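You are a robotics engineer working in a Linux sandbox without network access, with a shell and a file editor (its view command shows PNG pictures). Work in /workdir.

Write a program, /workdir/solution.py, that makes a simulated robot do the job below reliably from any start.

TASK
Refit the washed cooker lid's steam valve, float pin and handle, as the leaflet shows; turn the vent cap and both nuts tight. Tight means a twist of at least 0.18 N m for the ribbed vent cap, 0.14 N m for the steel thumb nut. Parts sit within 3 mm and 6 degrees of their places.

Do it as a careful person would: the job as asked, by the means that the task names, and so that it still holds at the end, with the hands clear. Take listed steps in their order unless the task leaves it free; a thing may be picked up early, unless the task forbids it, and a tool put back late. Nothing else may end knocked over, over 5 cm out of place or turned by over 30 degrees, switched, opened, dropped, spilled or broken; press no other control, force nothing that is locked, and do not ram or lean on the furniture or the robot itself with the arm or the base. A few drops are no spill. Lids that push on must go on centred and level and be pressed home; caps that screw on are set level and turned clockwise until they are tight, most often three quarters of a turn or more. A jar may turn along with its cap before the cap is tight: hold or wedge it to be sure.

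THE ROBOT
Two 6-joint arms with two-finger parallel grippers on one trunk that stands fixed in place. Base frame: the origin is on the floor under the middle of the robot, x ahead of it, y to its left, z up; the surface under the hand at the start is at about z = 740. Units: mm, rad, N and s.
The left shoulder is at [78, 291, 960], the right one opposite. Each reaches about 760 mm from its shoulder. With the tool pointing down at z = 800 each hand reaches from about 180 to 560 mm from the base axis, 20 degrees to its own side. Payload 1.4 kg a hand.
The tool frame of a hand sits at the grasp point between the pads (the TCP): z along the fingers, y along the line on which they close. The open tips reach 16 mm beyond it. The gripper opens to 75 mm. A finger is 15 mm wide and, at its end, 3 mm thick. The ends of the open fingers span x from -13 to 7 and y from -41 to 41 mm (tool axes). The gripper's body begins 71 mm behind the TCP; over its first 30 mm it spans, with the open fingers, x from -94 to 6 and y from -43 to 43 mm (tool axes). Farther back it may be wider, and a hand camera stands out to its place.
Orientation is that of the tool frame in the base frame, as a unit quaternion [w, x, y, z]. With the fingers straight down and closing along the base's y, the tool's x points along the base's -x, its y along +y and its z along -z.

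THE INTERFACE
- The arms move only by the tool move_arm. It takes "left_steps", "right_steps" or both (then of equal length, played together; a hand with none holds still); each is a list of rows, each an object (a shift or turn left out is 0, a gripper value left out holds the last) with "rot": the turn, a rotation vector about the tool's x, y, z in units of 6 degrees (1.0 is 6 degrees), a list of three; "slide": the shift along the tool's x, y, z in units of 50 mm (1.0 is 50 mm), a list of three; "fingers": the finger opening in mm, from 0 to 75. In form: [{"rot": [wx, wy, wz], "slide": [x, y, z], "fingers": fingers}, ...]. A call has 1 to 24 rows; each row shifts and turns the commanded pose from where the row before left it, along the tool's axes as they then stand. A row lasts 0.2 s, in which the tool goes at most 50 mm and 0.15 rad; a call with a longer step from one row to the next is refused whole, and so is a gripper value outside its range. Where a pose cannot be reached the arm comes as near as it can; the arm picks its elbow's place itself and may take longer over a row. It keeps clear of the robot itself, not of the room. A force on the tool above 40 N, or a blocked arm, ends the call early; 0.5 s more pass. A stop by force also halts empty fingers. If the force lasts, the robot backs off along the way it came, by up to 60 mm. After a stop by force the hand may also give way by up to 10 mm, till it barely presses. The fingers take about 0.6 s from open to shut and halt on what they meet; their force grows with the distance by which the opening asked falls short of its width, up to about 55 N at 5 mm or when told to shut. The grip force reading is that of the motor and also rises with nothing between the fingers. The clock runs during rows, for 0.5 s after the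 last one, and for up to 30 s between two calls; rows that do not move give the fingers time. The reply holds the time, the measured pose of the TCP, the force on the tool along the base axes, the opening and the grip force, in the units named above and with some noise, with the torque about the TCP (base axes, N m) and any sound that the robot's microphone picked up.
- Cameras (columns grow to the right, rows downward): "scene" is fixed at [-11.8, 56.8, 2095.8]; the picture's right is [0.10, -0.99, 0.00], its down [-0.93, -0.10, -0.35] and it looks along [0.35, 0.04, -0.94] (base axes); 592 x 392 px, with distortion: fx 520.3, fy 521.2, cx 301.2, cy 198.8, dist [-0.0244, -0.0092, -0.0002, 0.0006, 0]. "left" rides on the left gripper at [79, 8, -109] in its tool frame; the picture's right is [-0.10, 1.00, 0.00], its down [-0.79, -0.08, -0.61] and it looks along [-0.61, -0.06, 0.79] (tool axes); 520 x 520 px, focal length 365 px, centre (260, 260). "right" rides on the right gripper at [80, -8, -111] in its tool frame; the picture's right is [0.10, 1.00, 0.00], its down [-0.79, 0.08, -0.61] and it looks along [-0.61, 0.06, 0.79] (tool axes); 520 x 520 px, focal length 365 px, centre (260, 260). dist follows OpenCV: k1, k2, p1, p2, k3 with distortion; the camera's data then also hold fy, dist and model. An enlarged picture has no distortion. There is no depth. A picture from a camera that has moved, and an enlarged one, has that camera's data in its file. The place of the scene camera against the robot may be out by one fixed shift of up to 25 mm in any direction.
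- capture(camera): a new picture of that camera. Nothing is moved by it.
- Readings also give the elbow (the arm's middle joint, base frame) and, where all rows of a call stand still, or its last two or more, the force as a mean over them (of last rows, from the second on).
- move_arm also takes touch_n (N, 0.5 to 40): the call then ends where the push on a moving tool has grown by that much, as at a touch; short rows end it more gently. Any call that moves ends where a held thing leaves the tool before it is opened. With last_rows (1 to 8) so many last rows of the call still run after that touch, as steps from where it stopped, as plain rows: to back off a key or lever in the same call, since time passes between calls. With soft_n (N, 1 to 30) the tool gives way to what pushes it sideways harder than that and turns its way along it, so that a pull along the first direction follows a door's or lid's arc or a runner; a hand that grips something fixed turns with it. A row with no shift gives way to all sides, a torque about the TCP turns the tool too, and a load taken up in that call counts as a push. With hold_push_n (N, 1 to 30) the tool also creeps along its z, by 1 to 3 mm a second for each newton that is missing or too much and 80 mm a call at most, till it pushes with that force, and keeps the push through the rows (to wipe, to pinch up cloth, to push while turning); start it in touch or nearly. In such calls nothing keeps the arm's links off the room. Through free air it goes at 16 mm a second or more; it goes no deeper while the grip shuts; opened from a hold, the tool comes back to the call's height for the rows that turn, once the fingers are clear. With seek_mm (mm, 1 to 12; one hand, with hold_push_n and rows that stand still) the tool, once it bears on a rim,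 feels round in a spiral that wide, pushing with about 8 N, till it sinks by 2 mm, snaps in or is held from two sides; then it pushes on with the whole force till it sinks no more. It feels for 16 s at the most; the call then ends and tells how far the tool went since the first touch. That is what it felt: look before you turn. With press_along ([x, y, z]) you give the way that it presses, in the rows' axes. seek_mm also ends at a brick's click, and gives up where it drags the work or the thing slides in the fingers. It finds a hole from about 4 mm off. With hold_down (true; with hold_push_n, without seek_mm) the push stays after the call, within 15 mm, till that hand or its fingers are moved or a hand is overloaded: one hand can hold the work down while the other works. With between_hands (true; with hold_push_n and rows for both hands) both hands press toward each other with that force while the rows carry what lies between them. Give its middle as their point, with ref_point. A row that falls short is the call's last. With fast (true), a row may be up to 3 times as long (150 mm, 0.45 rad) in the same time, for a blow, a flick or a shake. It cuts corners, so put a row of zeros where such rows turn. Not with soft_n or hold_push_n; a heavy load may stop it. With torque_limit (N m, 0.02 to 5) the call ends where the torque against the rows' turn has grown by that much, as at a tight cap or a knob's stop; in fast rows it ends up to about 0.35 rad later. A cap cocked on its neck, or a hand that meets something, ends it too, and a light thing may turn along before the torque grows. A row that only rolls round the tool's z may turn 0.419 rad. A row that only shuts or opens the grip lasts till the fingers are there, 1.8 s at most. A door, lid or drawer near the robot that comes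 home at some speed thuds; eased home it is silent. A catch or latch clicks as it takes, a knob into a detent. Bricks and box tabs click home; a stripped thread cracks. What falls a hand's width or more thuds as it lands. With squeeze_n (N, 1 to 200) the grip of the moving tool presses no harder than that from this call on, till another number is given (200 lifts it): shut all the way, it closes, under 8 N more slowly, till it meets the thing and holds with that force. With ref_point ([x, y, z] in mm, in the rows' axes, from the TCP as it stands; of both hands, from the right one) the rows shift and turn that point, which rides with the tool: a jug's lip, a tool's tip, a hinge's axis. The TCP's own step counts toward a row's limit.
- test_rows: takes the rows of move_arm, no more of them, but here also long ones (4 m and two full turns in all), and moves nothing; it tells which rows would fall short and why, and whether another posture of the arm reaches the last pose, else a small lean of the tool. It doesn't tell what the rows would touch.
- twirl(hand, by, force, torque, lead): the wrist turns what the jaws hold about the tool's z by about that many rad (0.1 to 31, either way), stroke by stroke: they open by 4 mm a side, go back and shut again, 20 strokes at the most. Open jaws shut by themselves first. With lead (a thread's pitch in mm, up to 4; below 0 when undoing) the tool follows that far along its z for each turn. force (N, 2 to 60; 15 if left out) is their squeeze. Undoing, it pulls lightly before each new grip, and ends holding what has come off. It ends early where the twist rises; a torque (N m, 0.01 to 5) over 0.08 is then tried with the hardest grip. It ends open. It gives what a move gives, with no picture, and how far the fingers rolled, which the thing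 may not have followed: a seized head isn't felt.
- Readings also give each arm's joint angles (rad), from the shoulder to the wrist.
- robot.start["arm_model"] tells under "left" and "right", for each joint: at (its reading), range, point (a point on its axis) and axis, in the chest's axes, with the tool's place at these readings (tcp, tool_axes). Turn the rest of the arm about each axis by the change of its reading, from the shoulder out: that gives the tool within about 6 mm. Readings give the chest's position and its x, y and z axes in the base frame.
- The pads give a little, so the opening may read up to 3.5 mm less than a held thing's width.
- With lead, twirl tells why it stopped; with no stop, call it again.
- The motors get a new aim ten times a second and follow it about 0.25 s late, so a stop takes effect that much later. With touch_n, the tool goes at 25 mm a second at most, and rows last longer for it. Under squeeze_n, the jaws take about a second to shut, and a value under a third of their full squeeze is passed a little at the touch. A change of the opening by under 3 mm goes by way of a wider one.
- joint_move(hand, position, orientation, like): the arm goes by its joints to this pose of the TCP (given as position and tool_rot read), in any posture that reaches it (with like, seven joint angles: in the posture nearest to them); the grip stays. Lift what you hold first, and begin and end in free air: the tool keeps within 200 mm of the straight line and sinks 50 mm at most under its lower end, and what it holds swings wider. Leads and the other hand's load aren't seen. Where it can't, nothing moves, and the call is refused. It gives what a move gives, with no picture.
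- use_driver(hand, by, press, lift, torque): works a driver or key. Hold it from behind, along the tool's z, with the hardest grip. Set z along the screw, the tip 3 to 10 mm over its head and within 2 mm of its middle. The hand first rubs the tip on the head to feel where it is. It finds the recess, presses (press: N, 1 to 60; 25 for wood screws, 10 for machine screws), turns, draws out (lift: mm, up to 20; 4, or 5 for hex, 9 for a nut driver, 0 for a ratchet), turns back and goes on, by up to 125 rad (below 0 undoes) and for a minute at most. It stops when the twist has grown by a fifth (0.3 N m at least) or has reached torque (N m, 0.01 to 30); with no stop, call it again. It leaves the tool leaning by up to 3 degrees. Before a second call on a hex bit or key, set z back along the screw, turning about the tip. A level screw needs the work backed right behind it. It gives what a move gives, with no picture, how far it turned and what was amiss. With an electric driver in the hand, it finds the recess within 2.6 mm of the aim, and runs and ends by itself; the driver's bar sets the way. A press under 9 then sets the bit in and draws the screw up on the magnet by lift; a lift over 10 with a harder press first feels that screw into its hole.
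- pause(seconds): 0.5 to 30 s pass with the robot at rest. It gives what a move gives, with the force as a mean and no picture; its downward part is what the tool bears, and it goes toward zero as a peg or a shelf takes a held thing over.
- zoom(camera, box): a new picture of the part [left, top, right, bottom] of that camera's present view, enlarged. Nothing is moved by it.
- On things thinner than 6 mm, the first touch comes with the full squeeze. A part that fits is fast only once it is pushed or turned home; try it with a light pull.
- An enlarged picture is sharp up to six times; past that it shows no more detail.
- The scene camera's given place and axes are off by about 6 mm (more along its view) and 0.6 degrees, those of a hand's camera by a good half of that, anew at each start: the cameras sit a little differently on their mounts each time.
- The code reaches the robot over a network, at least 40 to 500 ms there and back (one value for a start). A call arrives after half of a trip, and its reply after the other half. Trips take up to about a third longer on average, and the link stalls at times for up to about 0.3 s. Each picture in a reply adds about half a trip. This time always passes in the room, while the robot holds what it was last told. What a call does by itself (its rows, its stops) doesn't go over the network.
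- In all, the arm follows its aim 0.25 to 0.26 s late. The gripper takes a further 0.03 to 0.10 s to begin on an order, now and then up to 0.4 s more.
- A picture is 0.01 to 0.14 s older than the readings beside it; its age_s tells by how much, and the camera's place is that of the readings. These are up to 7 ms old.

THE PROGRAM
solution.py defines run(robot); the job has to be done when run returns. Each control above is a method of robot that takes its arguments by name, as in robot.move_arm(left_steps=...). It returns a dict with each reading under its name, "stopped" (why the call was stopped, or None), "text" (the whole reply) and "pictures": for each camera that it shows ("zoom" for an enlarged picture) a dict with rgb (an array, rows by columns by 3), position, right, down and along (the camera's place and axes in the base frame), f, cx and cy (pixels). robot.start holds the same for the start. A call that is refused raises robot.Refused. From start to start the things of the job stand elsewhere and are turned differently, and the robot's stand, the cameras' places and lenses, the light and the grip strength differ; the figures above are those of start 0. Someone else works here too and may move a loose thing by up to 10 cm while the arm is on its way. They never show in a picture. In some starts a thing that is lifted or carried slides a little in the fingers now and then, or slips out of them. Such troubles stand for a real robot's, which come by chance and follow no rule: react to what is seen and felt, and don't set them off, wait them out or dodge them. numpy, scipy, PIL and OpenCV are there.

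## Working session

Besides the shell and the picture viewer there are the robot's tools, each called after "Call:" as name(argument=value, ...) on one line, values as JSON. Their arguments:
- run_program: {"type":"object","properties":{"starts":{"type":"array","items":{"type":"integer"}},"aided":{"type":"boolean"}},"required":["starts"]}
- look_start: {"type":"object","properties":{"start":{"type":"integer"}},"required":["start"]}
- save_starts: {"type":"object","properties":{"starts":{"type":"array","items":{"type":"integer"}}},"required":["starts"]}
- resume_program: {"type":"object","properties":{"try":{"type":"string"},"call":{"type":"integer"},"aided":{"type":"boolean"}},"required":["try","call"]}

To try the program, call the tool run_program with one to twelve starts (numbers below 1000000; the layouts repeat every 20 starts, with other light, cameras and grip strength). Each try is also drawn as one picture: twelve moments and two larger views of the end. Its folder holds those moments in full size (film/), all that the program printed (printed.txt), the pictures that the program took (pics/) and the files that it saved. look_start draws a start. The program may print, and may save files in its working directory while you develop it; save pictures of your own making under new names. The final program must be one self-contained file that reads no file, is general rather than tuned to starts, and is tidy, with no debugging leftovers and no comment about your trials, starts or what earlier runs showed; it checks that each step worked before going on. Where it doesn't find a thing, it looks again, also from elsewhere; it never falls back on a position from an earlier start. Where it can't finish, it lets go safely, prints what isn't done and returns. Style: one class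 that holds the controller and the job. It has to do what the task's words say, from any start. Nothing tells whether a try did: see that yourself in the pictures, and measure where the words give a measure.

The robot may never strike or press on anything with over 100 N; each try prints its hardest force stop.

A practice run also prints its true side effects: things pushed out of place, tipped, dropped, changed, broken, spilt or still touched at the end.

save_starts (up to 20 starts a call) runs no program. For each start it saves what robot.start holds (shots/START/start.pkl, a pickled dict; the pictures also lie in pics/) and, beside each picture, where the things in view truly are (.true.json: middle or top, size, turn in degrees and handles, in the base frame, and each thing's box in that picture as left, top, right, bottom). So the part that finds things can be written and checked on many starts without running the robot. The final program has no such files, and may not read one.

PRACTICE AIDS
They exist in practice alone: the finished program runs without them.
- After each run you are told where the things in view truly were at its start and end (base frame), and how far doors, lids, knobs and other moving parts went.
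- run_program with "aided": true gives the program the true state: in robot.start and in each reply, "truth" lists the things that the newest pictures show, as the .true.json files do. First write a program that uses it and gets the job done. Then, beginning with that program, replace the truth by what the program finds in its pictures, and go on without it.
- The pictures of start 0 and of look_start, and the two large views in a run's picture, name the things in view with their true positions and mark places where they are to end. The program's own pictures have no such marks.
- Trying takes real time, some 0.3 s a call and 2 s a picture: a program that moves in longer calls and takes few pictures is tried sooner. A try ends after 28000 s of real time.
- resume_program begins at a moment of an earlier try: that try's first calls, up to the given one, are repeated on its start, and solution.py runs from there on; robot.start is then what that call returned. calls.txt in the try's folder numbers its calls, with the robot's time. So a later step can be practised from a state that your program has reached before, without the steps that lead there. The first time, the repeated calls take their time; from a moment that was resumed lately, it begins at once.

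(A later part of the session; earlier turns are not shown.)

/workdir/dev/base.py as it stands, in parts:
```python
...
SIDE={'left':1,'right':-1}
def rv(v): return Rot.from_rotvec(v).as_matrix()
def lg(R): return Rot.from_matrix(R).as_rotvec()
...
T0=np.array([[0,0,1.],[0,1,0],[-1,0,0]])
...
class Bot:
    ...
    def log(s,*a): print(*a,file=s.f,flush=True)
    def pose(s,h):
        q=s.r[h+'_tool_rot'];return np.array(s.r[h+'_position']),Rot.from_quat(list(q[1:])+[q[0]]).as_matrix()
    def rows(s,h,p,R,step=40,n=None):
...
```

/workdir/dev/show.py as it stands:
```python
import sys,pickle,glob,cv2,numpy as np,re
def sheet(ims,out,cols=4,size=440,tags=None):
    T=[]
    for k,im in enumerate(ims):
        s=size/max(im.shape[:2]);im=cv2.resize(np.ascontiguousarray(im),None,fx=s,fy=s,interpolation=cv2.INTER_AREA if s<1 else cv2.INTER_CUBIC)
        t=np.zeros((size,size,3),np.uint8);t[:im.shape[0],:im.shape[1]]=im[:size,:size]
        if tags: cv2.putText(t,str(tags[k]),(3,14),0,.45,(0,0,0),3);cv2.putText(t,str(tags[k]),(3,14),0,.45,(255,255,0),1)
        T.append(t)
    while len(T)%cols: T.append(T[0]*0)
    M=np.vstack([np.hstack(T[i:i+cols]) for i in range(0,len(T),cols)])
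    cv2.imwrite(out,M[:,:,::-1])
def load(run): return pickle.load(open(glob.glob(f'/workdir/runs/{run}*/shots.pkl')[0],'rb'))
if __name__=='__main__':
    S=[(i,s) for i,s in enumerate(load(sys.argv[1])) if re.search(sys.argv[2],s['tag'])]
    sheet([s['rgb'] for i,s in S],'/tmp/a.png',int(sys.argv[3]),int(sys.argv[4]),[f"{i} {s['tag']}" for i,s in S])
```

Call:
run_program(starts=[6,1,9,15], aided=true)

```text
start 6: the program ran to its end; ended at 106 s after 88 calls; force stops 0; side effects: none; picture: runs/006_start6/film.png
truly, at the start (base frame, mm): orange sealing ring middle [261.0, 394.0, 744.0], turned 170.0 degrees; steam valve body middle [501.0, 509.0, 766.0], turned 122.0 degrees; steel valve ball middle [488.0, 324.0, 760.0], turned 18.0 degrees; red float pin middle [574.0, 523.0, 763.0], turned -179.0 degrees; bow handle middle [609.0, -137.0, 772.0], turned -119.0 degrees; ribbed vent cap middle [364.0, 347.0, 759.0], turned 45.0 degrees; steel thumb nut middle [418.0, -108.0, 759.0], turned 175.0 degrees; steel thumb nut middle [380.0, -38.0, 747.0], turned -17.0 degrees; spare cooker lid middle [515.0, 67.0, 776.0], turned -90.0 degrees; grey work board middle [560.0, 197.0, 755.0], turned -90.0 degrees
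truly, at the end (base frame, mm): orange sealing ring middle [261.0, 394.0, 744.0], turned 170.0 degrees; steel valve ball middle [488.0, 324.0, 760.0], turned 18.0 degrees; bow handle middle [609.0, -137.0, 772.0], turned -119.0 degrees; ribbed vent cap middle [364.0, 347.0, 759.0], turned 45.0 degrees; steel thumb nut middle [418.0, -108.0, 759.0], turned 175.0 degrees; steel thumb nut middle [380.0, -38.0, 747.0], turned -17.0 degrees; grey work board middle [560.0, 197.0, 755.0], turned -90.0 degrees
truly, parts that move: power strip switch turns from -12 (shut) to 12 (open) degrees: 12 at the start, 12 to 12 on the way, 12 at the end

start 1: the program ran to its end; ended at 80 s after 88 calls; force stops 0; side effects: none; picture: runs/006_start1/film.png
truly, at the start (base frame, mm): orange sealing ring middle [598.0, 134.0, 756.0], turned -119.0 degrees; steam valve body middle [354.0, 288.0, 754.0], turned 135.0 degrees; steel valve ball middle [357.0, 378.0, 748.0], turned 177.0 degrees; red float pin middle [392.0, 236.0, 751.0], turned 0.0 degrees; bow handle middle [510.0, -198.0, 772.0], turned 0.0 degrees; ribbed vent cap middle [614.0, 318.0, 771.0], turned -139.0 degrees; steel thumb nut middle [388.0, -223.0, 747.0], turned -8.0 degrees; steel thumb nut middle [589.0, -255.0, 759.0], turned -141.0 degrees; spare cooker lid middle [515.0, -33.0, 776.0], turned -90.0 degrees; grey work board middle [560.0, 97.0, 755.0], turned -90.0 degrees
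truly, at the end (base frame, mm): orange sealing ring middle [598.0, 134.0, 756.0], turned -119.0 degrees; steam valve body middle [354.0, 288.0, 754.0], turned 135.0 degrees; steel valve ball middle [357.0, 378.0, 748.0], turned 177.0 degrees; red float pin middle [392.0, 236.0, 751.0], turned 0.0 degrees; bow handle middle [510.0, -198.0, 772.0], turned 0.0 degrees; ribbed vent cap middle [614.0, 318.0, 771.0], turned -139.0 degrees; steel thumb nut middle [388.0, -223.0, 747.0], turned -8.0 degrees; steel thumb nut middle [589.0, -255.0, 759.0], turned -141.0 degrees

start 9: the program ran to its end; ended at 95 s after 88 calls; force stops 0; side effects: none; picture: runs/006_start9/film.png
truly, at the start (base frame, mm): orange sealing ring middle [429.0, 581.0, 753.0], turned -32.0 degrees; steam valve body middle [547.0, 226.0, 766.0], turned 11.0 degrees; steel valve ball middle [577.0, 390.0, 760.0], turned -81.0 degrees; red float pin middle [393.0, 414.0, 751.0], turned 57.0 degrees; bow handle middle [578.0, -149.0, 772.0], turned -77.0 degrees; ribbed vent cap middle [391.0, 227.0, 766.0], turned -37.0 degrees; steel thumb nut middle [386.0, -209.0, 747.0], turned -50.0 degrees; steel thumb nut middle [516.0, -196.0, 747.0], turned -26.0 degrees; spare cooker lid middle [515.0, 67.0, 776.0], turned -90.0 degrees; grey work board middle [560.0, 197.0, 755.0], turned -90.0 degrees
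truly, at the end (base frame, mm): orange sealing ring middle [429.0, 581.0, 753.0], turned -32.0 degrees; steam valve body middle [547.0, 226.0, 766.0], turned 11.0 degrees; red float pin middle [393.0, 414.0, 751.0], turned 57.0 degrees; bow handle middle [578.0, -149.0, 772.0], turned -77.0 degrees; ribbed vent cap middle [391.0, 227.0, 766.0], turned -37.0 degrees; steel thumb nut middle [386.0, -209.0, 747.0], turned -50.0 degrees; steel thumb nut middle [516.0, -196.0, 747.0], turned -26.0 degrees; grey work board middle [560.0, 197.0, 755.0], turned -90.0 degrees; spare cooker lid middle [515.0, 67.0, 776.0], turned -90.0 degrees
truly, parts that move: power strip switch turns from -12 (shut) to 12 (open) degrees: 12 at the start, 12 to 12 on the way, 12 at the end

start 15: the program ran to its end; ended at 113 s after 88 calls; force stops 0; side effects: none; picture: runs/006_start15/film.png
truly, at the start (base frame, mm): orange sealing ring middle [506.0, 143.0, 756.0], turned -81.0 degrees; steam valve body middle [583.0, 279.0, 766.0], turned -25.0 degrees; steel valve ball middle [388.0, 223.0, 748.0], turned 32.0 degrees; red float pin middle [396.0, 356.0, 748.0], turned 86.0 degrees; bow handle middle [373.0, -136.0, 760.0], turned -105.0 degrees; ribbed vent cap middle [502.0, 474.0, 771.0], turned -95.0 degrees; steel thumb nut middle [373.0, 19.0, 747.0], turned -1.0 degrees; steel thumb nut middle [555.0, -263.0, 759.0], turned 82.0 degrees; spare cooker lid middle [515.0, -33.0, 776.0], turned -90.0 degrees; grey work board middle [560.0, 97.0, 755.0], turned -90.0 degrees
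truly, at the end (base frame, mm): orange sealing ring middle [506.0, 143.0, 756.0], turned -81.0 degrees; steam valve body middle [583.0, 279.0, 766.0], turned -25.0 degrees; steel valve ball middle [388.0, 223.0, 748.0], turned 32.0 degrees; red float pin middle [396.0, 356.0, 748.0], turned 86.0 degrees; bow handle middle [373.0, -136.0, 760.0], turned -105.0 degrees; ribbed vent cap middle [502.0, 474.0, 771.0], turned -95.0 degrees; steel thumb nut middle [373.0, 19.0, 747.0], turned -1.0 degrees; steel thumb nut middle [555.0, -263.0, 759.0], turned 82.0 degrees
```

```bash
cd /workdir; ls runs; cat runs/00[6-9]*/log.txt; python3 - <<'EOF'
import sys;sys.path.insert(0,'/workdir/dev')
from show import *
S=load('006');S2=load('007')
sheet([s['rgb'] for s in S if 'grip' in s['tag']]+[s['rgb'] for s in S2 if 'grip' in s['tag']][:1]+[s['rgb'] for s in S[4:7]],'/tmp/a.png',3,592)
EOF
```

```text
002_start0
003_start8
004_start0
005_start7
006_start1
006_start15
006_start6
006_start9Traceback (most recent call last):
  File "<stdin>", line 3, in <module>
  File "/workdir/dev/show.py", line 12, in load
    def load(run): return pickle.load(open(glob.glob(f'/workdir/runs/{run}*/shots.pkl')[0],'rb'))
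                                           ~~~~~~~~~~~~~~~~~~~~~~~~~~~~~~~~~~~~~~~~~~~~^^^
IndexError: list index out of range
```

View /tmp/a.png

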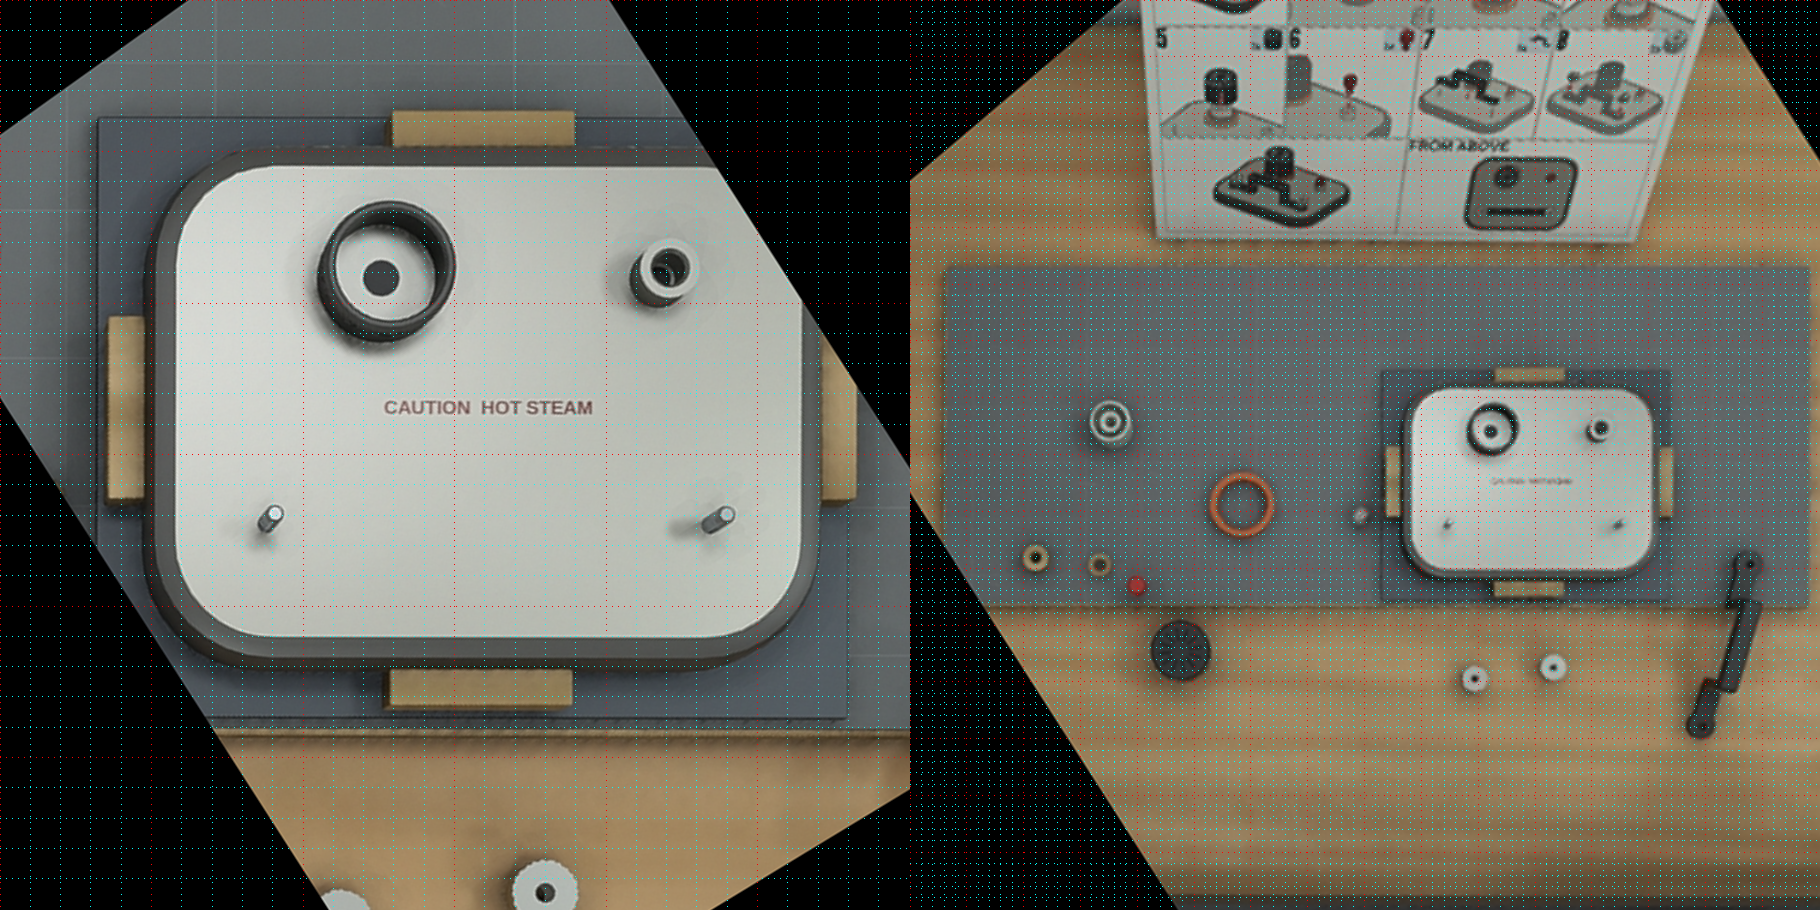

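```bash
cd /workdir; sed -i "s#{run}\*/shots.pkl')\[0\]#{run}'+('' if 'start' in run else '*')+'/shots.pkl')[0]#" dev/show.py; ls -la --time-style=full-iso runs/006*/shots.pkl runs/006*/truth.pkl | awk '{print $7,$9}'; python3 - <<'EOF'
import sys;sys.path.insert(0,'/workdir/dev')
from show import *
S=load('006_start6');S2=load('006_start1')
sheet([s['rgb'] for s in S if 'grip' in s['tag']]+[s['rgb'] for s in S2 if 'grip' in s['tag']][:1]+[s['rgb'] for s in S[4:7]],'/tmp/a.png',3,592)
EOF
```

```text
15:38:12.592712914 runs/006_start1/shots.pkl
15:35:50.723907576 runs/006_start1/truth.pkl
15:38:36.444714332 runs/006_start15/shots.pkl
15:35:51.505771984 runs/006_start15/truth.pkl
15:38:25.220713665 runs/006_start6/shots.pkl
15:35:46.441409003 runs/006_start6/truth.pkl
15:38:22.160713483 runs/006_start9/shots.pkl
15:35:49.525403134 runs/006_start9/truth.pkl
```

View /tmp/a.png

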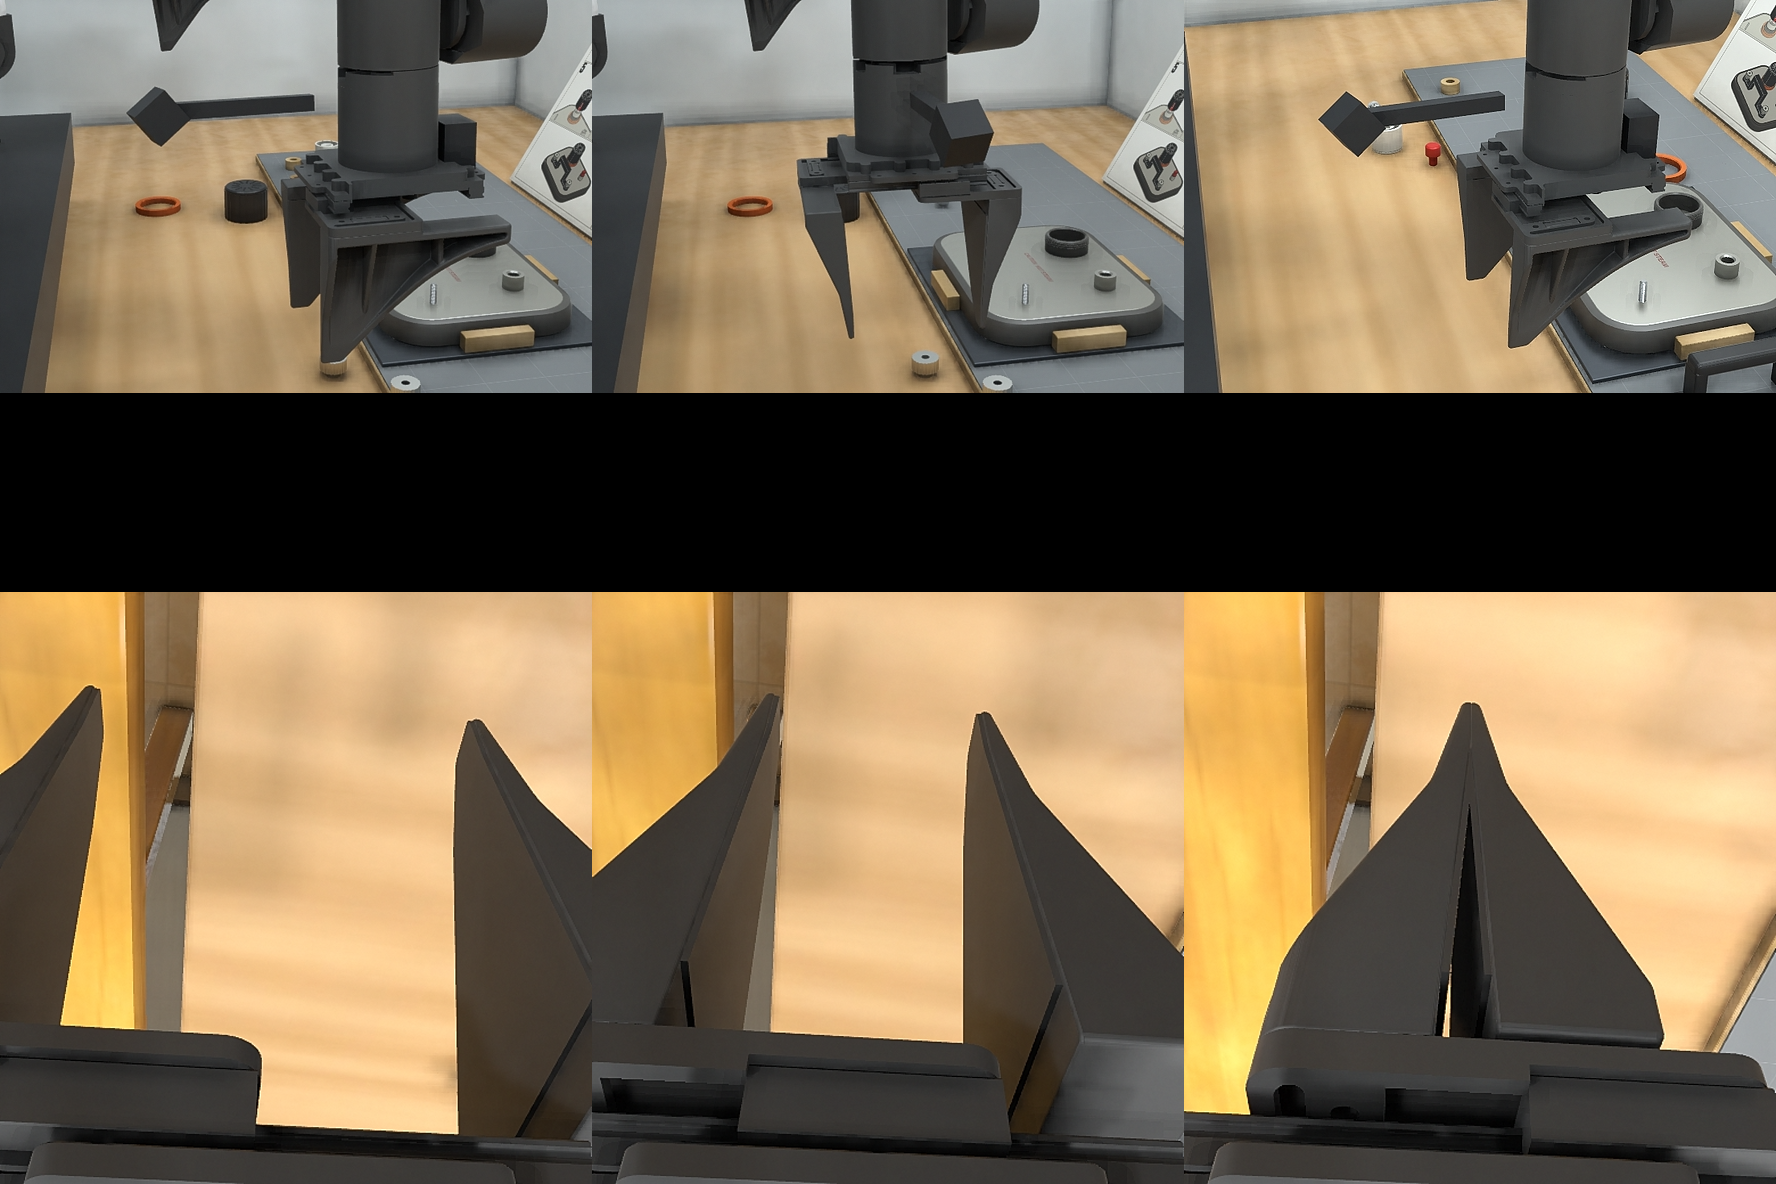

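```bash
cd /workdir; cat > dev/vis.py <<'EOF'
import numpy as np,cv2
from base import rv,lg,Rz
def unit(v): return v/np.maximum(np.linalg.norm(v,axis=-1,keepdims=True),1e-9)
def T4(R=np.eye(3),p=(0,0,0)):
    T=np.eye(4);T[:3,:3]=R;T[:3,3]=p;return T
def app(T,P): return P@T[:3,:3].T+T[:3,3]
inv=np.linalg.inv
def nudge(T,d): return T4(rv(d[:3])@T[:3,:3],T[:3,3]+d[3:6])
def arc(x,y,z,r,a0=0,a1=2*np.pi,n=48):
    a=np.linspace(a0,a1,n+1);return np.stack([x+r*np.cos(a),y+r*np.sin(a),z+0*a],1)
def shape(lathes=(),lines=(),boxes=(),ball=0):
    """lathes: (x, y, rows of (r, z, weight of this rim, weight of the flank to the next row))"""
    L=[];lines=[(np.array(p,float),w) for p,w in lines]
    for x,y,rows in lathes:
        rows=np.array(rows,float);z0=rows[:,1].min()-.5
        m=np.zeros((int((np.ptp(rows[:,1])+1)*10)+1,int(rows[:,0].max()*10)+16),np.uint8)
        cv2.fillPoly(m,[np.round((np.where(rows[:,:1]==0,-1,0)*[1,0]+rows[:,:2]-[0,z0])*10+[10,0]).astype(np.int32)],1)
        L.append((np.array([x,y,0.]),rows,z0,cv2.erode(m,np.ones((5,5),np.uint8))[:,10:]>0))
        lines+=[(arc(x,y,z,r),w) for r,z,w,_ in rows if w]
    return dict(lathes=L,lines=lines,boxes=[np.array(b,float) for b in boxes],ball=ball)
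def hidden(S,P,eye):
    out=np.zeros(len(P),bool);D=unit(eye-P)
    def span(lo,hi):
        a=(lo-P)/(D+1e-12);b=(hi-P)/(D+1e-12)
        return np.maximum(np.minimum(a,b).max(1),0),np.maximum(a,b).min(1)
    for lo,hi in S['boxes']:
        a,b=span(lo+.2,hi-.2);out|=b>a
    if S['ball']:
        k=-(P*D).sum(1);out|=(k>0)&(np.linalg.norm(P+k[:,None]*D,axis=1)<S['ball']-.2)
    for o,rows,z0,m in S['lathes']:
        r=rows[:,0].max();a,b=span(o+[-r,-r,z0],o+[r,r,rows[:,1].max()]);i=np.flatnonzero((b>a)&~out)
        t=a[i,None]+(b-a)[i,None]*np.linspace(0,1,40)
        Q=P[i,None]+t[...,None]*D[i,None]-o
        out[i]=m[np.clip((Q[...,2]-z0)*10+.5,0,m.shape[0]-1).astype(int),np.minimum(np.hypot(Q[...,0],Q[...,1])*10+.5,m.shape[1]-1).astype(int)].any(1)
    return out
def outline(S,eye,step,counts=None):
    lines=list(S['lines'])
    if S['ball']:
        d=np.linalg.norm(eye);r=S['ball'];n=eye/d;u=unit(np.cross(n,[.3,.1,1]))
        lines.append((arc(0,0,r*r/d,r*np.sqrt(1-r*r/d/d))@np.array([u,np.cross(n,u),n]),1))
    for o,rows,_,_ in S['lathes']:
        e=eye-o;rho=np.hypot(e[0],e[1]);az=np.arctan2(e[1],e[0])
        for (r0,z0,_,w),(r1,z1,_,_) in zip(rows,rows[1:]):
            if not w: continue
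            c=(r0+(r1-r0)/(z1-z0)*(e[2]-z0))/max(rho,1e-6)
            for a in (az+np.arccos(np.clip(c,-1,1)),az-np.arccos(np.clip(c,-1,1))):
                lines.append((o+[[r0*np.cos(a),r0*np.sin(a),z0],[r1*np.cos(a),r1*np.sin(a),z1]],w*(abs(c)<1)))
    P,T,W,N=[],[],[],[]
    for k,(line,w) in enumerate(lines):
        d=np.diff(line,axis=0);s=np.r_[0,np.cumsum(np.linalg.norm(d,axis=1))]
        n=counts[k] if counts else max(1,int(s[-1]/step+.5));N.append(n)
        t=(np.arange(n)+.5)*s[-1]/n;i=np.searchsorted(s,t)-1
        P.append(line[i]+unit(d[i])*(t-s[i])[:,None]);T.append(unit(d[i]));W.append(np.full(n,float(w)))
    return np.vstack(P),np.vstack(T),np.concatenate(W),N
def view(p):
    return dict(rgb=p['rgb'],T=T4(np.array([p['right'],p['down'],p['along']]).T,p['position']),f=p['f'],c=np.array([p['cx'],p['cy']])-.5,maps={})
def pix(V,P):
    Q=app(inv(V['T']),P);return V['c']+V['f']*Q[...,:2]/np.maximum(Q[...,2:],1)
def maps(V,k,blur=1.0):
    if (k,blur) not in V['maps']:
        im=np.log(V['rgb'].astype(np.float32)+25)
        if k>1: im=cv2.resize(im[:im.shape[0]//k*k,:im.shape[1]//k*k],None,fx=1/k,fy=1/k,interpolation=cv2.INTER_AREA)
        im=cv2.GaussianBlur(im,(0,0),blur)
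        gx,gy=cv2.Scharr(im,-1,1,0,scale=1/32),cv2.Scharr(im,-1,0,1,scale=1/32)
        xx,yy,xy=(gx*gx).mean(2),(gy*gy).mean(2),(gx*gy).mean(2)
        g0=max(.012,3*np.sqrt(np.median(xx+yy)))
        V['maps'][k,blur]=(np.dstack([xx-yy,2*xy])/(xx+yy+g0*g0)[...,None],np.dstack([gx,gy]),g0)
    return V['maps'][k,blur]
def edges(V,S,T,gap=5,others=(),full=False):
    eye=V['T'][:3,3];e=app(inv(T),eye)
    step=gap*np.linalg.norm(e)/V['f']
    P,D,W,N=outline(S,e,step);Pw=app(T,P);u=pix(V,Pw);h,w=V['rgb'].shape[:2]
    i=np.flatnonzero((W>0)&(u>3).all(1)&(u<[w-4,h-4]).all(1))
    i=i[~hidden(S,P[i],e)]
    for S2,T2 in others:
        Ti=inv(T2);i=i[~hidden(S2,app(Ti,Pw[i]),app(Ti,eye))]
    if V.get('mask') is not None: i=i[V['mask'][u[i,1].astype(int),u[i,0].astype(int)]==0]
    t=pix(V,Pw[i]+step*.1*D[i]@T[:3,:3].T)-u[i]
    W=W[i]*np.minimum(1,np.linalg.norm(t,axis=1)*10/gap)
    r=(Pw[i],u[i],unit(t)[:,::-1]*[1,-1],W)
    return r+(i,N) if full else r
def scan(V,S,T,reach,k,others=()):
    P,u,n,W=edges(V,S,T,3*k,others)
    if len(W)<6: return -1,T
    m=int(np.ceil(reach/k));A=np.pad(maps(V,k)[0],((m+1,m+1),(m+1,m+1),(0,0)))
    q=np.round((u+.5)/k-.5).astype(int)+1;c=np.stack([n[:,0]**2-n[:,1]**2,2*n[:,0]*n[:,1]],1)*W[:,None]/(W.sum()+3)
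    acc=np.zeros((2*m+1,2*m+1),np.float32)
    for (x,y),cc in zip(q,c.astype(np.float32)): acc+=A[y:y+2*m+1,x:x+2*m+1]@cc
    g=(np.arange(-m,m+1)/max(m,1))**2;acc-=.05*(g+g[:,None])
    y,x=np.unravel_index(acc.argmax(),acc.shape)
    z=app(inv(V['T']),P)[:,2].mean()
    return acc[y,x],T4(T[:3,:3],T[:3,3]+V['T'][:3,:2]@np.array([x-m,y-m])*k*z/V['f'])
def probe(V,u,n,L):
    k=max(1,int(L/6));_,G,g0=maps(V,k)
    s=np.arange(-L-k,L+k+.01,.5*k);t=n[:,::-1]*[1,-1];g=0
    for o in(-1.2*k,0,1.2*k):
        q=(((u+o*t)[:,None]+s[:,None]*n[:,None]+.5)/k-.5).astype(np.float32)
        g=g+np.dstack([cv2.remap(np.ascontiguousarray(G[...,j:j+3]),q,None,cv2.INTER_LINEAR,borderMode=cv2.BORDER_REPLICATE) for j in(0,3)])/3
    gn=((g[...,:3]*n[:,None,:1]+g[...,3:]*n[:,None,1:])**2).mean(2);gt=(g*g).sum(2)/3-gn
    e=np.sqrt(gn);a,b,c=e[:,:-2],e[:,1:-1],e[:,2:]
    pos=s[1:-1]+.25*k*(a-c)/np.minimum(a-2*b+c,-1e-9)
    q=((b>a)&(b>=c))*np.maximum(gn-3*gt,0)[:,1:-1]/(gn[:,1:-1]+g0*g0*.5)
    j=(q*(.5+.5*b/(b.max(1,keepdims=True)+1e-9))*np.exp(-.5*(pos/(.6*L))**2)).argmax(1);r=np.arange(len(u))
    return np.clip(pos[r,j],-2*L,2*L),q[r,j]
def jac(V,P,n,o):
    Q=app(inv(V['T']),P);g=np.column_stack([n,-(n*Q[:,:2]).sum(1)/Q[:,2]])*V['f']/Q[:,2:]@V['T'][:3,:3].T
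    return np.hstack([np.cross(P-o,g),g])
def refine(Vs,S,T,T0,sig,Ls=(12,8,5,3,2,2),others=()):
    I=np.diag(1/np.square(sig)) if np.ndim(sig)==1 else inv(sig)
    for L in Ls:
        J,d,w,W=[],[],[],[]
        for V in Vs:
            P,u,n,Wi=edges(V,S,T,5,others)
            if len(Wi)<3: continue
            di,q=probe(V,u,n,L);J.append(jac(V,P,n,T[:3,3]));d.append(di);w.append(q*Wi);W.append(Wi)
        if not J: return dict(T=T,score=0,n=0,H=I)
        J,d,w,W=np.vstack(J),np.concatenate(d),np.concatenate(w),np.concatenate(W)
        e=np.r_[lg(T[:3,:3]@T0[:3,:3].T),T[:3,3]-T0[:3,3]];x=np.zeros(6)
        for c in(.8,.5,.35,.35):
            ww=w/(1+((d-J@x)/(c*L))**2)**2/(L*L)
            H=(J*ww[:,None]).T@J+I;x=np.linalg.solve(H,J.T@(ww*d)-I@e)
        T=nudge(T,x)
    r=d-J@x
    return dict(T=T,score=(w*np.exp(-.5*(r/1.2)**2)).sum()/(W.sum()+3),n=W.sum(),H=H,cost=(e+x)@I@(e+x))
def draw(V,items,others=()):
    im=V['rgb'].copy()
    for S,T in items:
        P,u,n,W=edges(V,S,T,5,others)
        for p in u: cv2.circle(im,tuple(np.round(p*8).astype(int)),5,(0,255,0),-1,cv2.LINE_AA,3)
    return im
def locate(V,S,T0,sig,tries=40,others=(),keep=3):
    rng=np.random.default_rng(0);z=np.linalg.norm(T0[:3,3]-V['T'][:3,3]);ray=(T0[:3,3]-V['T'][:3,3])/z
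    reach=2.5*max(sig[3:])*V['f']/z;k=int(np.clip(reach/25,2,5));out=[]
    for i in range(tries):
        d=rng.normal(size=6)*sig*(i>0);d[3:]=ray*(ray@d[3:])
        out.append(scan(V,S,nudge(T0,d),reach,k,others))
    out.sort(key=lambda a:-a[0])
    return max((refine([V],S,T,T0,sig,others=others) for s,T in out[:keep]),key=lambda r:r['score'])
EOF
cat > dev/calib_shape.py <<'EOF'
from vis import *
def bundle(make,par,obs,free,Ls=(8,6,4,3,2,2,2),psig=1.0):
    """obs: dict(Vs,T,T0,sig,[arg]) ; fits par[free] and poses"""
    par=dict(par);p0=dict(par)
    for L in Ls:
        n=len(free);H=np.zeros((n+6*len(obs),)*2);g=np.zeros(len(H));res=[]
        for k,o in enumerate(obs):
          for vi,V in enumerate(o['Vs']):
            a=V.get('arg',());S=make(par,*a);T=o['T'];e=app(inv(T),V['T'][:3,3])
            P,u,nn,W,i,N=edges(V,S,T,5,(),True)
            if len(W)<3: continue
            d,q=probe(V,u,nn,L);J=np.zeros((len(d),n+6));J[:,n:]=jac(V,P,nn,T[:3,3])
            for j,key in enumerate(free):
                P2=outline(make(dict(par,**{key:par[key]+.01}),*a),e,1,N)[0][i]
                J[:,j]=((pix(V,app(T,P2))-u)*nn).sum(1)/.01
            w=q*W/(1+(d/(.5*L))**2)**2;ix=np.r_[:n,n+6*k:n+6*k+6]
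            H[np.ix_(ix,ix)]+=(J*w[:,None]).T@J;g[ix]+=J.T@(w*d);res.append((q*W*np.exp(-.5*(d/1.2)**2)).sum()/W.sum())
          ix=np.arange(n+6*k,n+6*k+6);I=1/np.square(o['sig'])
          H[ix,ix]+=I;g[ix]-=I*np.r_[lg(o['T'][:3,:3]@o['T0'][:3,:3].T),o['T'][:3,3]-o['T0'][:3,3]]
        ix=np.arange(n);H[ix,ix]+=1/psig**2;g[ix]-=np.array([par[k]-p0[k] for k in free])/psig**2
        x=np.linalg.solve(H,g)
        for j,key in enumerate(free): par[key]+=x[j]
        for k,o in enumerate(obs): o['T']=nudge(o['T'],x[n+6*k:n+6*k+6])
    sd=np.sqrt(np.diag(inv(H)))
    print(' '.join(f'{k}={par[k]:.2f}({sd[j]:.2f})' for j,k in enumerate(free)),'score',np.round(res,2))
    return par
EOF
cat > /tmp/fing.py <<'EOF'
import sys;sys.path.insert(0,'/workdir/dev')
from base import *
from show import *
from calib_shape import *
def make(p,w):
    L=[]
    for s in(1,-1):
        f=lambda x,y,z:(x,s*(y+w/2),z)
        L+=[([f(p['x0'],p['y0'],15.0),f(p['x1'],p['y1'],p['z1'])],1),([f(p['x1'],p['y1'],p['z1']),f(p['x2'],p['y2'],-55)],1),([f(p['xt'],0.2,p['zt']),f(p['xt'],1.3,p['zt'])],3)]
        if w>30: L+=[([f(p['a0'],0,15),f(p['a1'],0,p['c1'])],1),([f(p['a1'],0,p['c1']),f(p['a2'],p['b2'],-10)],1),([f(p['a2'],p['b2'],-10),f(p['a3'],p['b3'],-35)],1)]
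    return shape(lines=L)
par=dict(x0=6,y0=1.8,x1=6,y1=5,z1=-8,x2=6,y2=17,xt=6,zt=16,a0=-4,a1=-8,c1=12,a2=-27,b2=.3,a3=-52,b3=1.2)
obs=[]
for run in['006_start6','006_start1','006_start9','006_start15']:
    S=load(run)
    for h in SIDE:
        Vs=[]
        for s in S:
            if s['cam']==h and s['tag'].startswith('fing'):
                V=view(s);q=s['read'][h+'_tool_rot'];Tt=T4(Rot.from_quat(q[1:]+q[:1]).as_matrix(),s['read'][h+'_position'])
                V['T']=inv(Tt)@V['T'];V['arg']=(s['read'][h+'_opening'],);Vs.append(V)
        sig=[.006]*3+[3]*3
        r=locate(Vs[0],make(par,*Vs[0]['arg']),T4(),np.array(sig),8)
        obs.append(dict(Vs=Vs,T=r['T'],T0=T4(),sig=np.array(sig)))
par=bundle(make,par,obs,[k for k in par if k not in('xt',)],Ls=(14,12,10,8,6,4,3,2,2,2),psig=3)
for o in obs: print(o['T'][:3,3],np.degrees(lg(o['T'][:3,:3])),[V['arg'] for V in o['Vs']],o['Vs'][0]['T'][:3,3])
sheet([draw(V,[(make(par,*V['arg']),o['T'])]) for o in obs[:1] for V in o['Vs']][:4:3]+[draw(obs[3]['Vs'][1],[(make(par,*obs[3]['Vs'][1]['arg']),obs[3]['T'])])],'/tmp/a.png',3,560)
EOF
python3 /tmp/fing.py
```

```text
x0=7.44(0.68) y0=1.38(0.10) x1=8.77(0.68) y1=6.34(0.01) z1=-15.74(0.61) x2=10.60(0.69) y2=21.43(0.24) zt=16.41(1.39) a0=-3.73(1.26) a1=-10.27(0.77) c1=10.43(0.76) a2=-26.52(0.85) b2=0.42(0.05) a3=-51.23(1.01) b3=2.42(0.11) score [0.72 0.68 0.86 0.74 0.8  0.66 0.92 0.83 0.66 0.47 0.88 0.78 0.7  0.55 0.88 0.83 0.7  0.68 0.87 0.76 0.68 0.74 0.88 0.82 0.76 0.7  0.89 0.75 0.73 0.78 0.88 0.8 ]
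[ 3.1  -1.21  1.91] [ 0.76 -0.19  0.45] [(74.9,), (39.9,), (0.0,), (0.0,)] [  80.14    8.4  -110.48]
[ 2.03 -2.96  3.25] [-0.04  0.02 -0.35] [(75.0,), (40.0,), (0.0,), (0.0,)] [  80.59   -8.02 -110.3 ]
[ 4.35 -0.73 -0.89] [ 0.35  0.05 -0.36] [(75.3,), (40.1,), (0.0,), (0.0,)] [  80.6     8.9  -110.71]
[4.62 0.23 0.18] [-0.05 -0.18 -0.61] [(75.0,), (39.9,), (0.0,), (0.0,)] [  80.47   -8.1  -110.58]
[-3.59 -0.21  1.74] [0.59 0.22 0.17] [(75.0,), (40.0,), (0.0,), (0.0,)] [  79.7     8.18 -110.43]
[ 1.01 -0.18  2.66] [-0.13  0.36  0.16] [(74.9,), (40.0,), (0.0,), (0.0,)] [  80.26   -8.32 -110.41]
[-2.51 -0.77  0.28] [ 0.3  -0.21  0.64] [(74.8,), (40.0,), (0.1,), (0.1,)] [  80.96    8.18 -110.64]
[-1.38  2.42  2.97] [-0.51 -0.03 -1.04] [(75.1,), (40.2,), (0.0,), (0.0,)] [  80.72   -7.8  -110.45]
```

View /tmp/a.png

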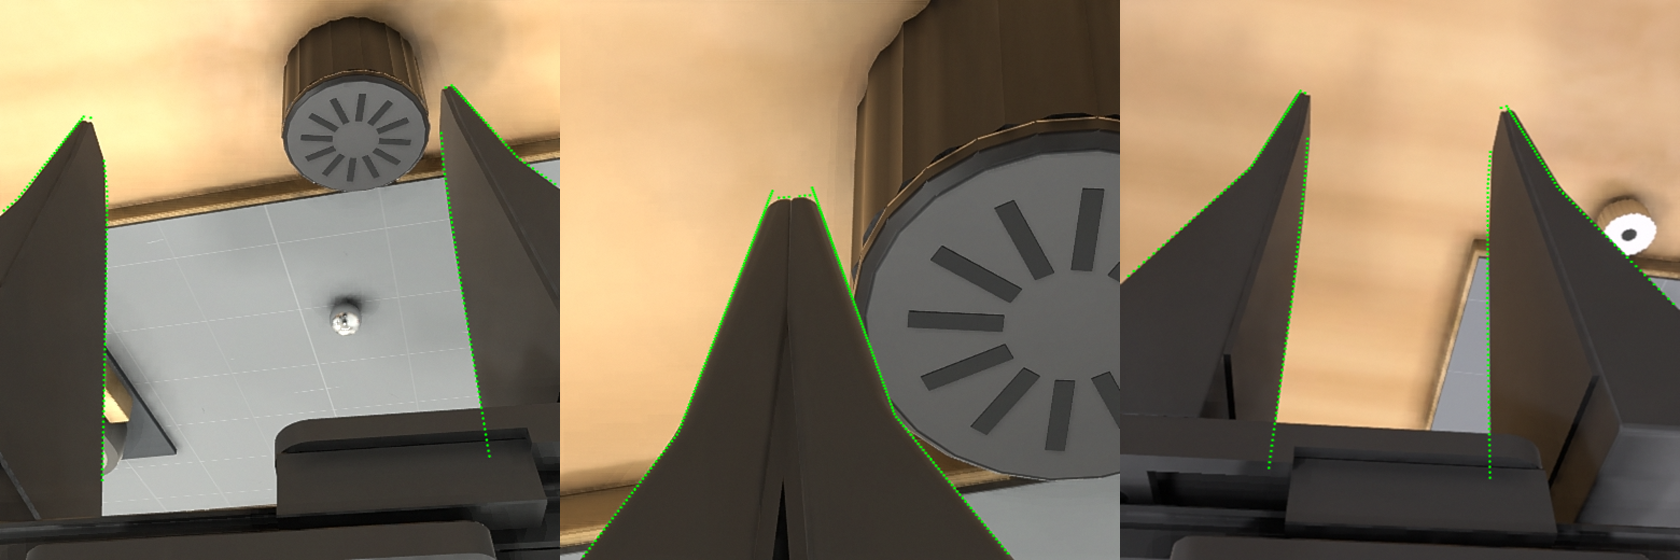

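```bash
cd /workdir; cat > dev/lidpar.py <<'EOF'
from vis import *
def rrect(a,b,r,z):
    C=[arc(sx*(a-r),sy*(b-r),z,r,k*np.pi/2,(k+1)*np.pi/2,6) for k,(sx,sy) in enumerate([(1,1),(-1,1),(-1,-1),(1,-1)])]
    return np.vstack(C+[C[0][:1]])
def make_lid(p):
    neck=[(p['ni'],0,0,0),(p['no'],0,1,1),(p['no'],p['nh']-p['nc'],0,0),(p['nt'],p['nh'],.5,0),(p['nj'],p['nh'],.5,0),(p['ni'],p['nh']-1.2,0,0)]
    guide=[(5,0,0,0),(p['go'],0,.7,1),(p['go'],p['gh'],1,0),(p['gc'],p['gh'],1,0),(p['gi'],p['gh']-p['gd'],1,0)]
    stud=[(0,0,0,0),(p['so'],0,.5,1),(p['so'],p['sh']-p['sc'],0,1),(p['st'],p['sh'],1,0),(0,p['sh'],0,0)]
    return shape([(p['nx'],p['ny'],neck),(p['gx'],p['gy'],guide),(p['sx'],p['sy'],stud),(p['sx'],-p['sy'],stud)],
      [(rrect(p['a'],p['b'],p['r'],0),1),(arc(p['nx'],p['ny'],0,p['dot']),1)])
par=dict(a=78,b=103,r=32,nx=40,ny=35,ni=17.5,no=20.5,nh=18,nc=1,nt=20,nj=18.5,dot=6,gx=40,gy=-55,go=9.5,gh=14,gc=6.3,gi=5,gd=1.3,sx=-40,sy=72.5,so=3,sh=22,sc=2,st=2)
EOF
cat > /tmp/lid.py <<'EOF'
import sys;sys.path.insert(0,'/workdir/dev')
from base import *
from show import *
from calib_shape import *
from lidpar import *
S=load('005');obs=[];M=make_lid(par);T0=T4(p=[515,-83,774])
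def mask(V):
    m=np.zeros((520,520),np.uint8);cv2.fillPoly(m,[np.array([(0,330),(150,195),(175,195),(185,400),(330,400),(335,200),(375,200),(520,340),(520,520),(0,520)])],1);V['mask']=m
t=time.time()
for i in range(30,52,2):
    V=view(S[i]);mask(V);Z=view(S[i+1])
    r=locate(V,M,T0,np.array([.04]*3+[8]*3),60)
    Vs=[V]+([Z] if i>=36 else [])
    r=refine(Vs,M,r['T'],T0,np.array([.04]*3+[8]*3))
    print(S[i]['tag'],r['score'].round(2),r['T'][:3,3]-T0[:3,3],np.degrees(lg(r['T'][:3,:3])))
    obs.append(dict(Vs=Vs,T=r['T'],T0=T0,sig=np.array([.1]*3+[30]*3)))
print(time.time()-t)
par=bundle(make_lid,par,obs,[k for k in par if k not in('b',)],Ls=(14,12,10,8,8,6,6,4,3,2,2,2),psig=2)
M=make_lid(par)
sheet([draw(obs[k]['Vs'][-1],[(M,obs[k]['T'])]) for k in(1,3,4,5,7,8)],'/tmp/a.png',3,520)
EOF
python3 /tmp/lid.py
```

```text
lidL40_full 0.75 [  1.19 -17.81  10.99] [-3.57 -0.26  1.13]
lidR10_full 0.81 [ -7.98 -15.36 -13.36] [-1.95  3.61  0.32]
lidR30_full 0.79 [17.75 -1.36  3.02] [-0.76  0.46 -0.1 ]
neck20_full 0.66 [ 3.64 -6.61 -1.33] [-1.52  1.44  0.1 ]
neck45_full 0.54 [ 7.87 -5.5  -5.09] [-1.    0.96  0.97]
guide20_full 0.74 [ 3.58 -8.48 -2.99] [-1.56  2.32 -0.28]
guide45_full 0.7 [ 7.83 -6.09 -7.63] [-1.22  1.3  -0.52]
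stud120_full 0.76 [ 8.82 -6.19 -4.97] [-2.04  0.9  -0.53]
stud145_full 0.62 [10.41 -4.08 -6.69] [-1.46  1.47 -0.47]
stud220_full 0.71 [ 6.19 -7.82 -8.22] [-1.62  2.18 -0.31]
stud245_full 0.52 [ 8.62 -7.04 -8.51] [-1.4   1.15 -0.76]
19.31097674369812
a=77.63(0.08) r=31.99(0.14) nx=41.10(0.07) ny=35.62(0.07) ni=17.50(2.00) no=21.34(0.03) nh=16.46(0.03) nc=1.00(2.00) nt=19.29(0.05) nj=18.79(0.04) dot=6.06(0.04) gx=40.76(0.08) gy=-55.55(0.06) go=9.59(0.01) gh=13.24(0.02) gc=6.45(0.02) gi=5.26(0.02) gd=1.25(0.02) sx=-40.07(0.09) sy=73.03(0.07) so=2.99(0.01) sh=21.39(0.11) sc=1.82(0.24) st=1.83(0.07) score [0.81 0.89 0.83 0.86 0.74 0.79 0.75 0.88 0.93 0.77 0.9  0.85 0.81 0.8  0.57 0.8  0.64 0.58 0.47]
```

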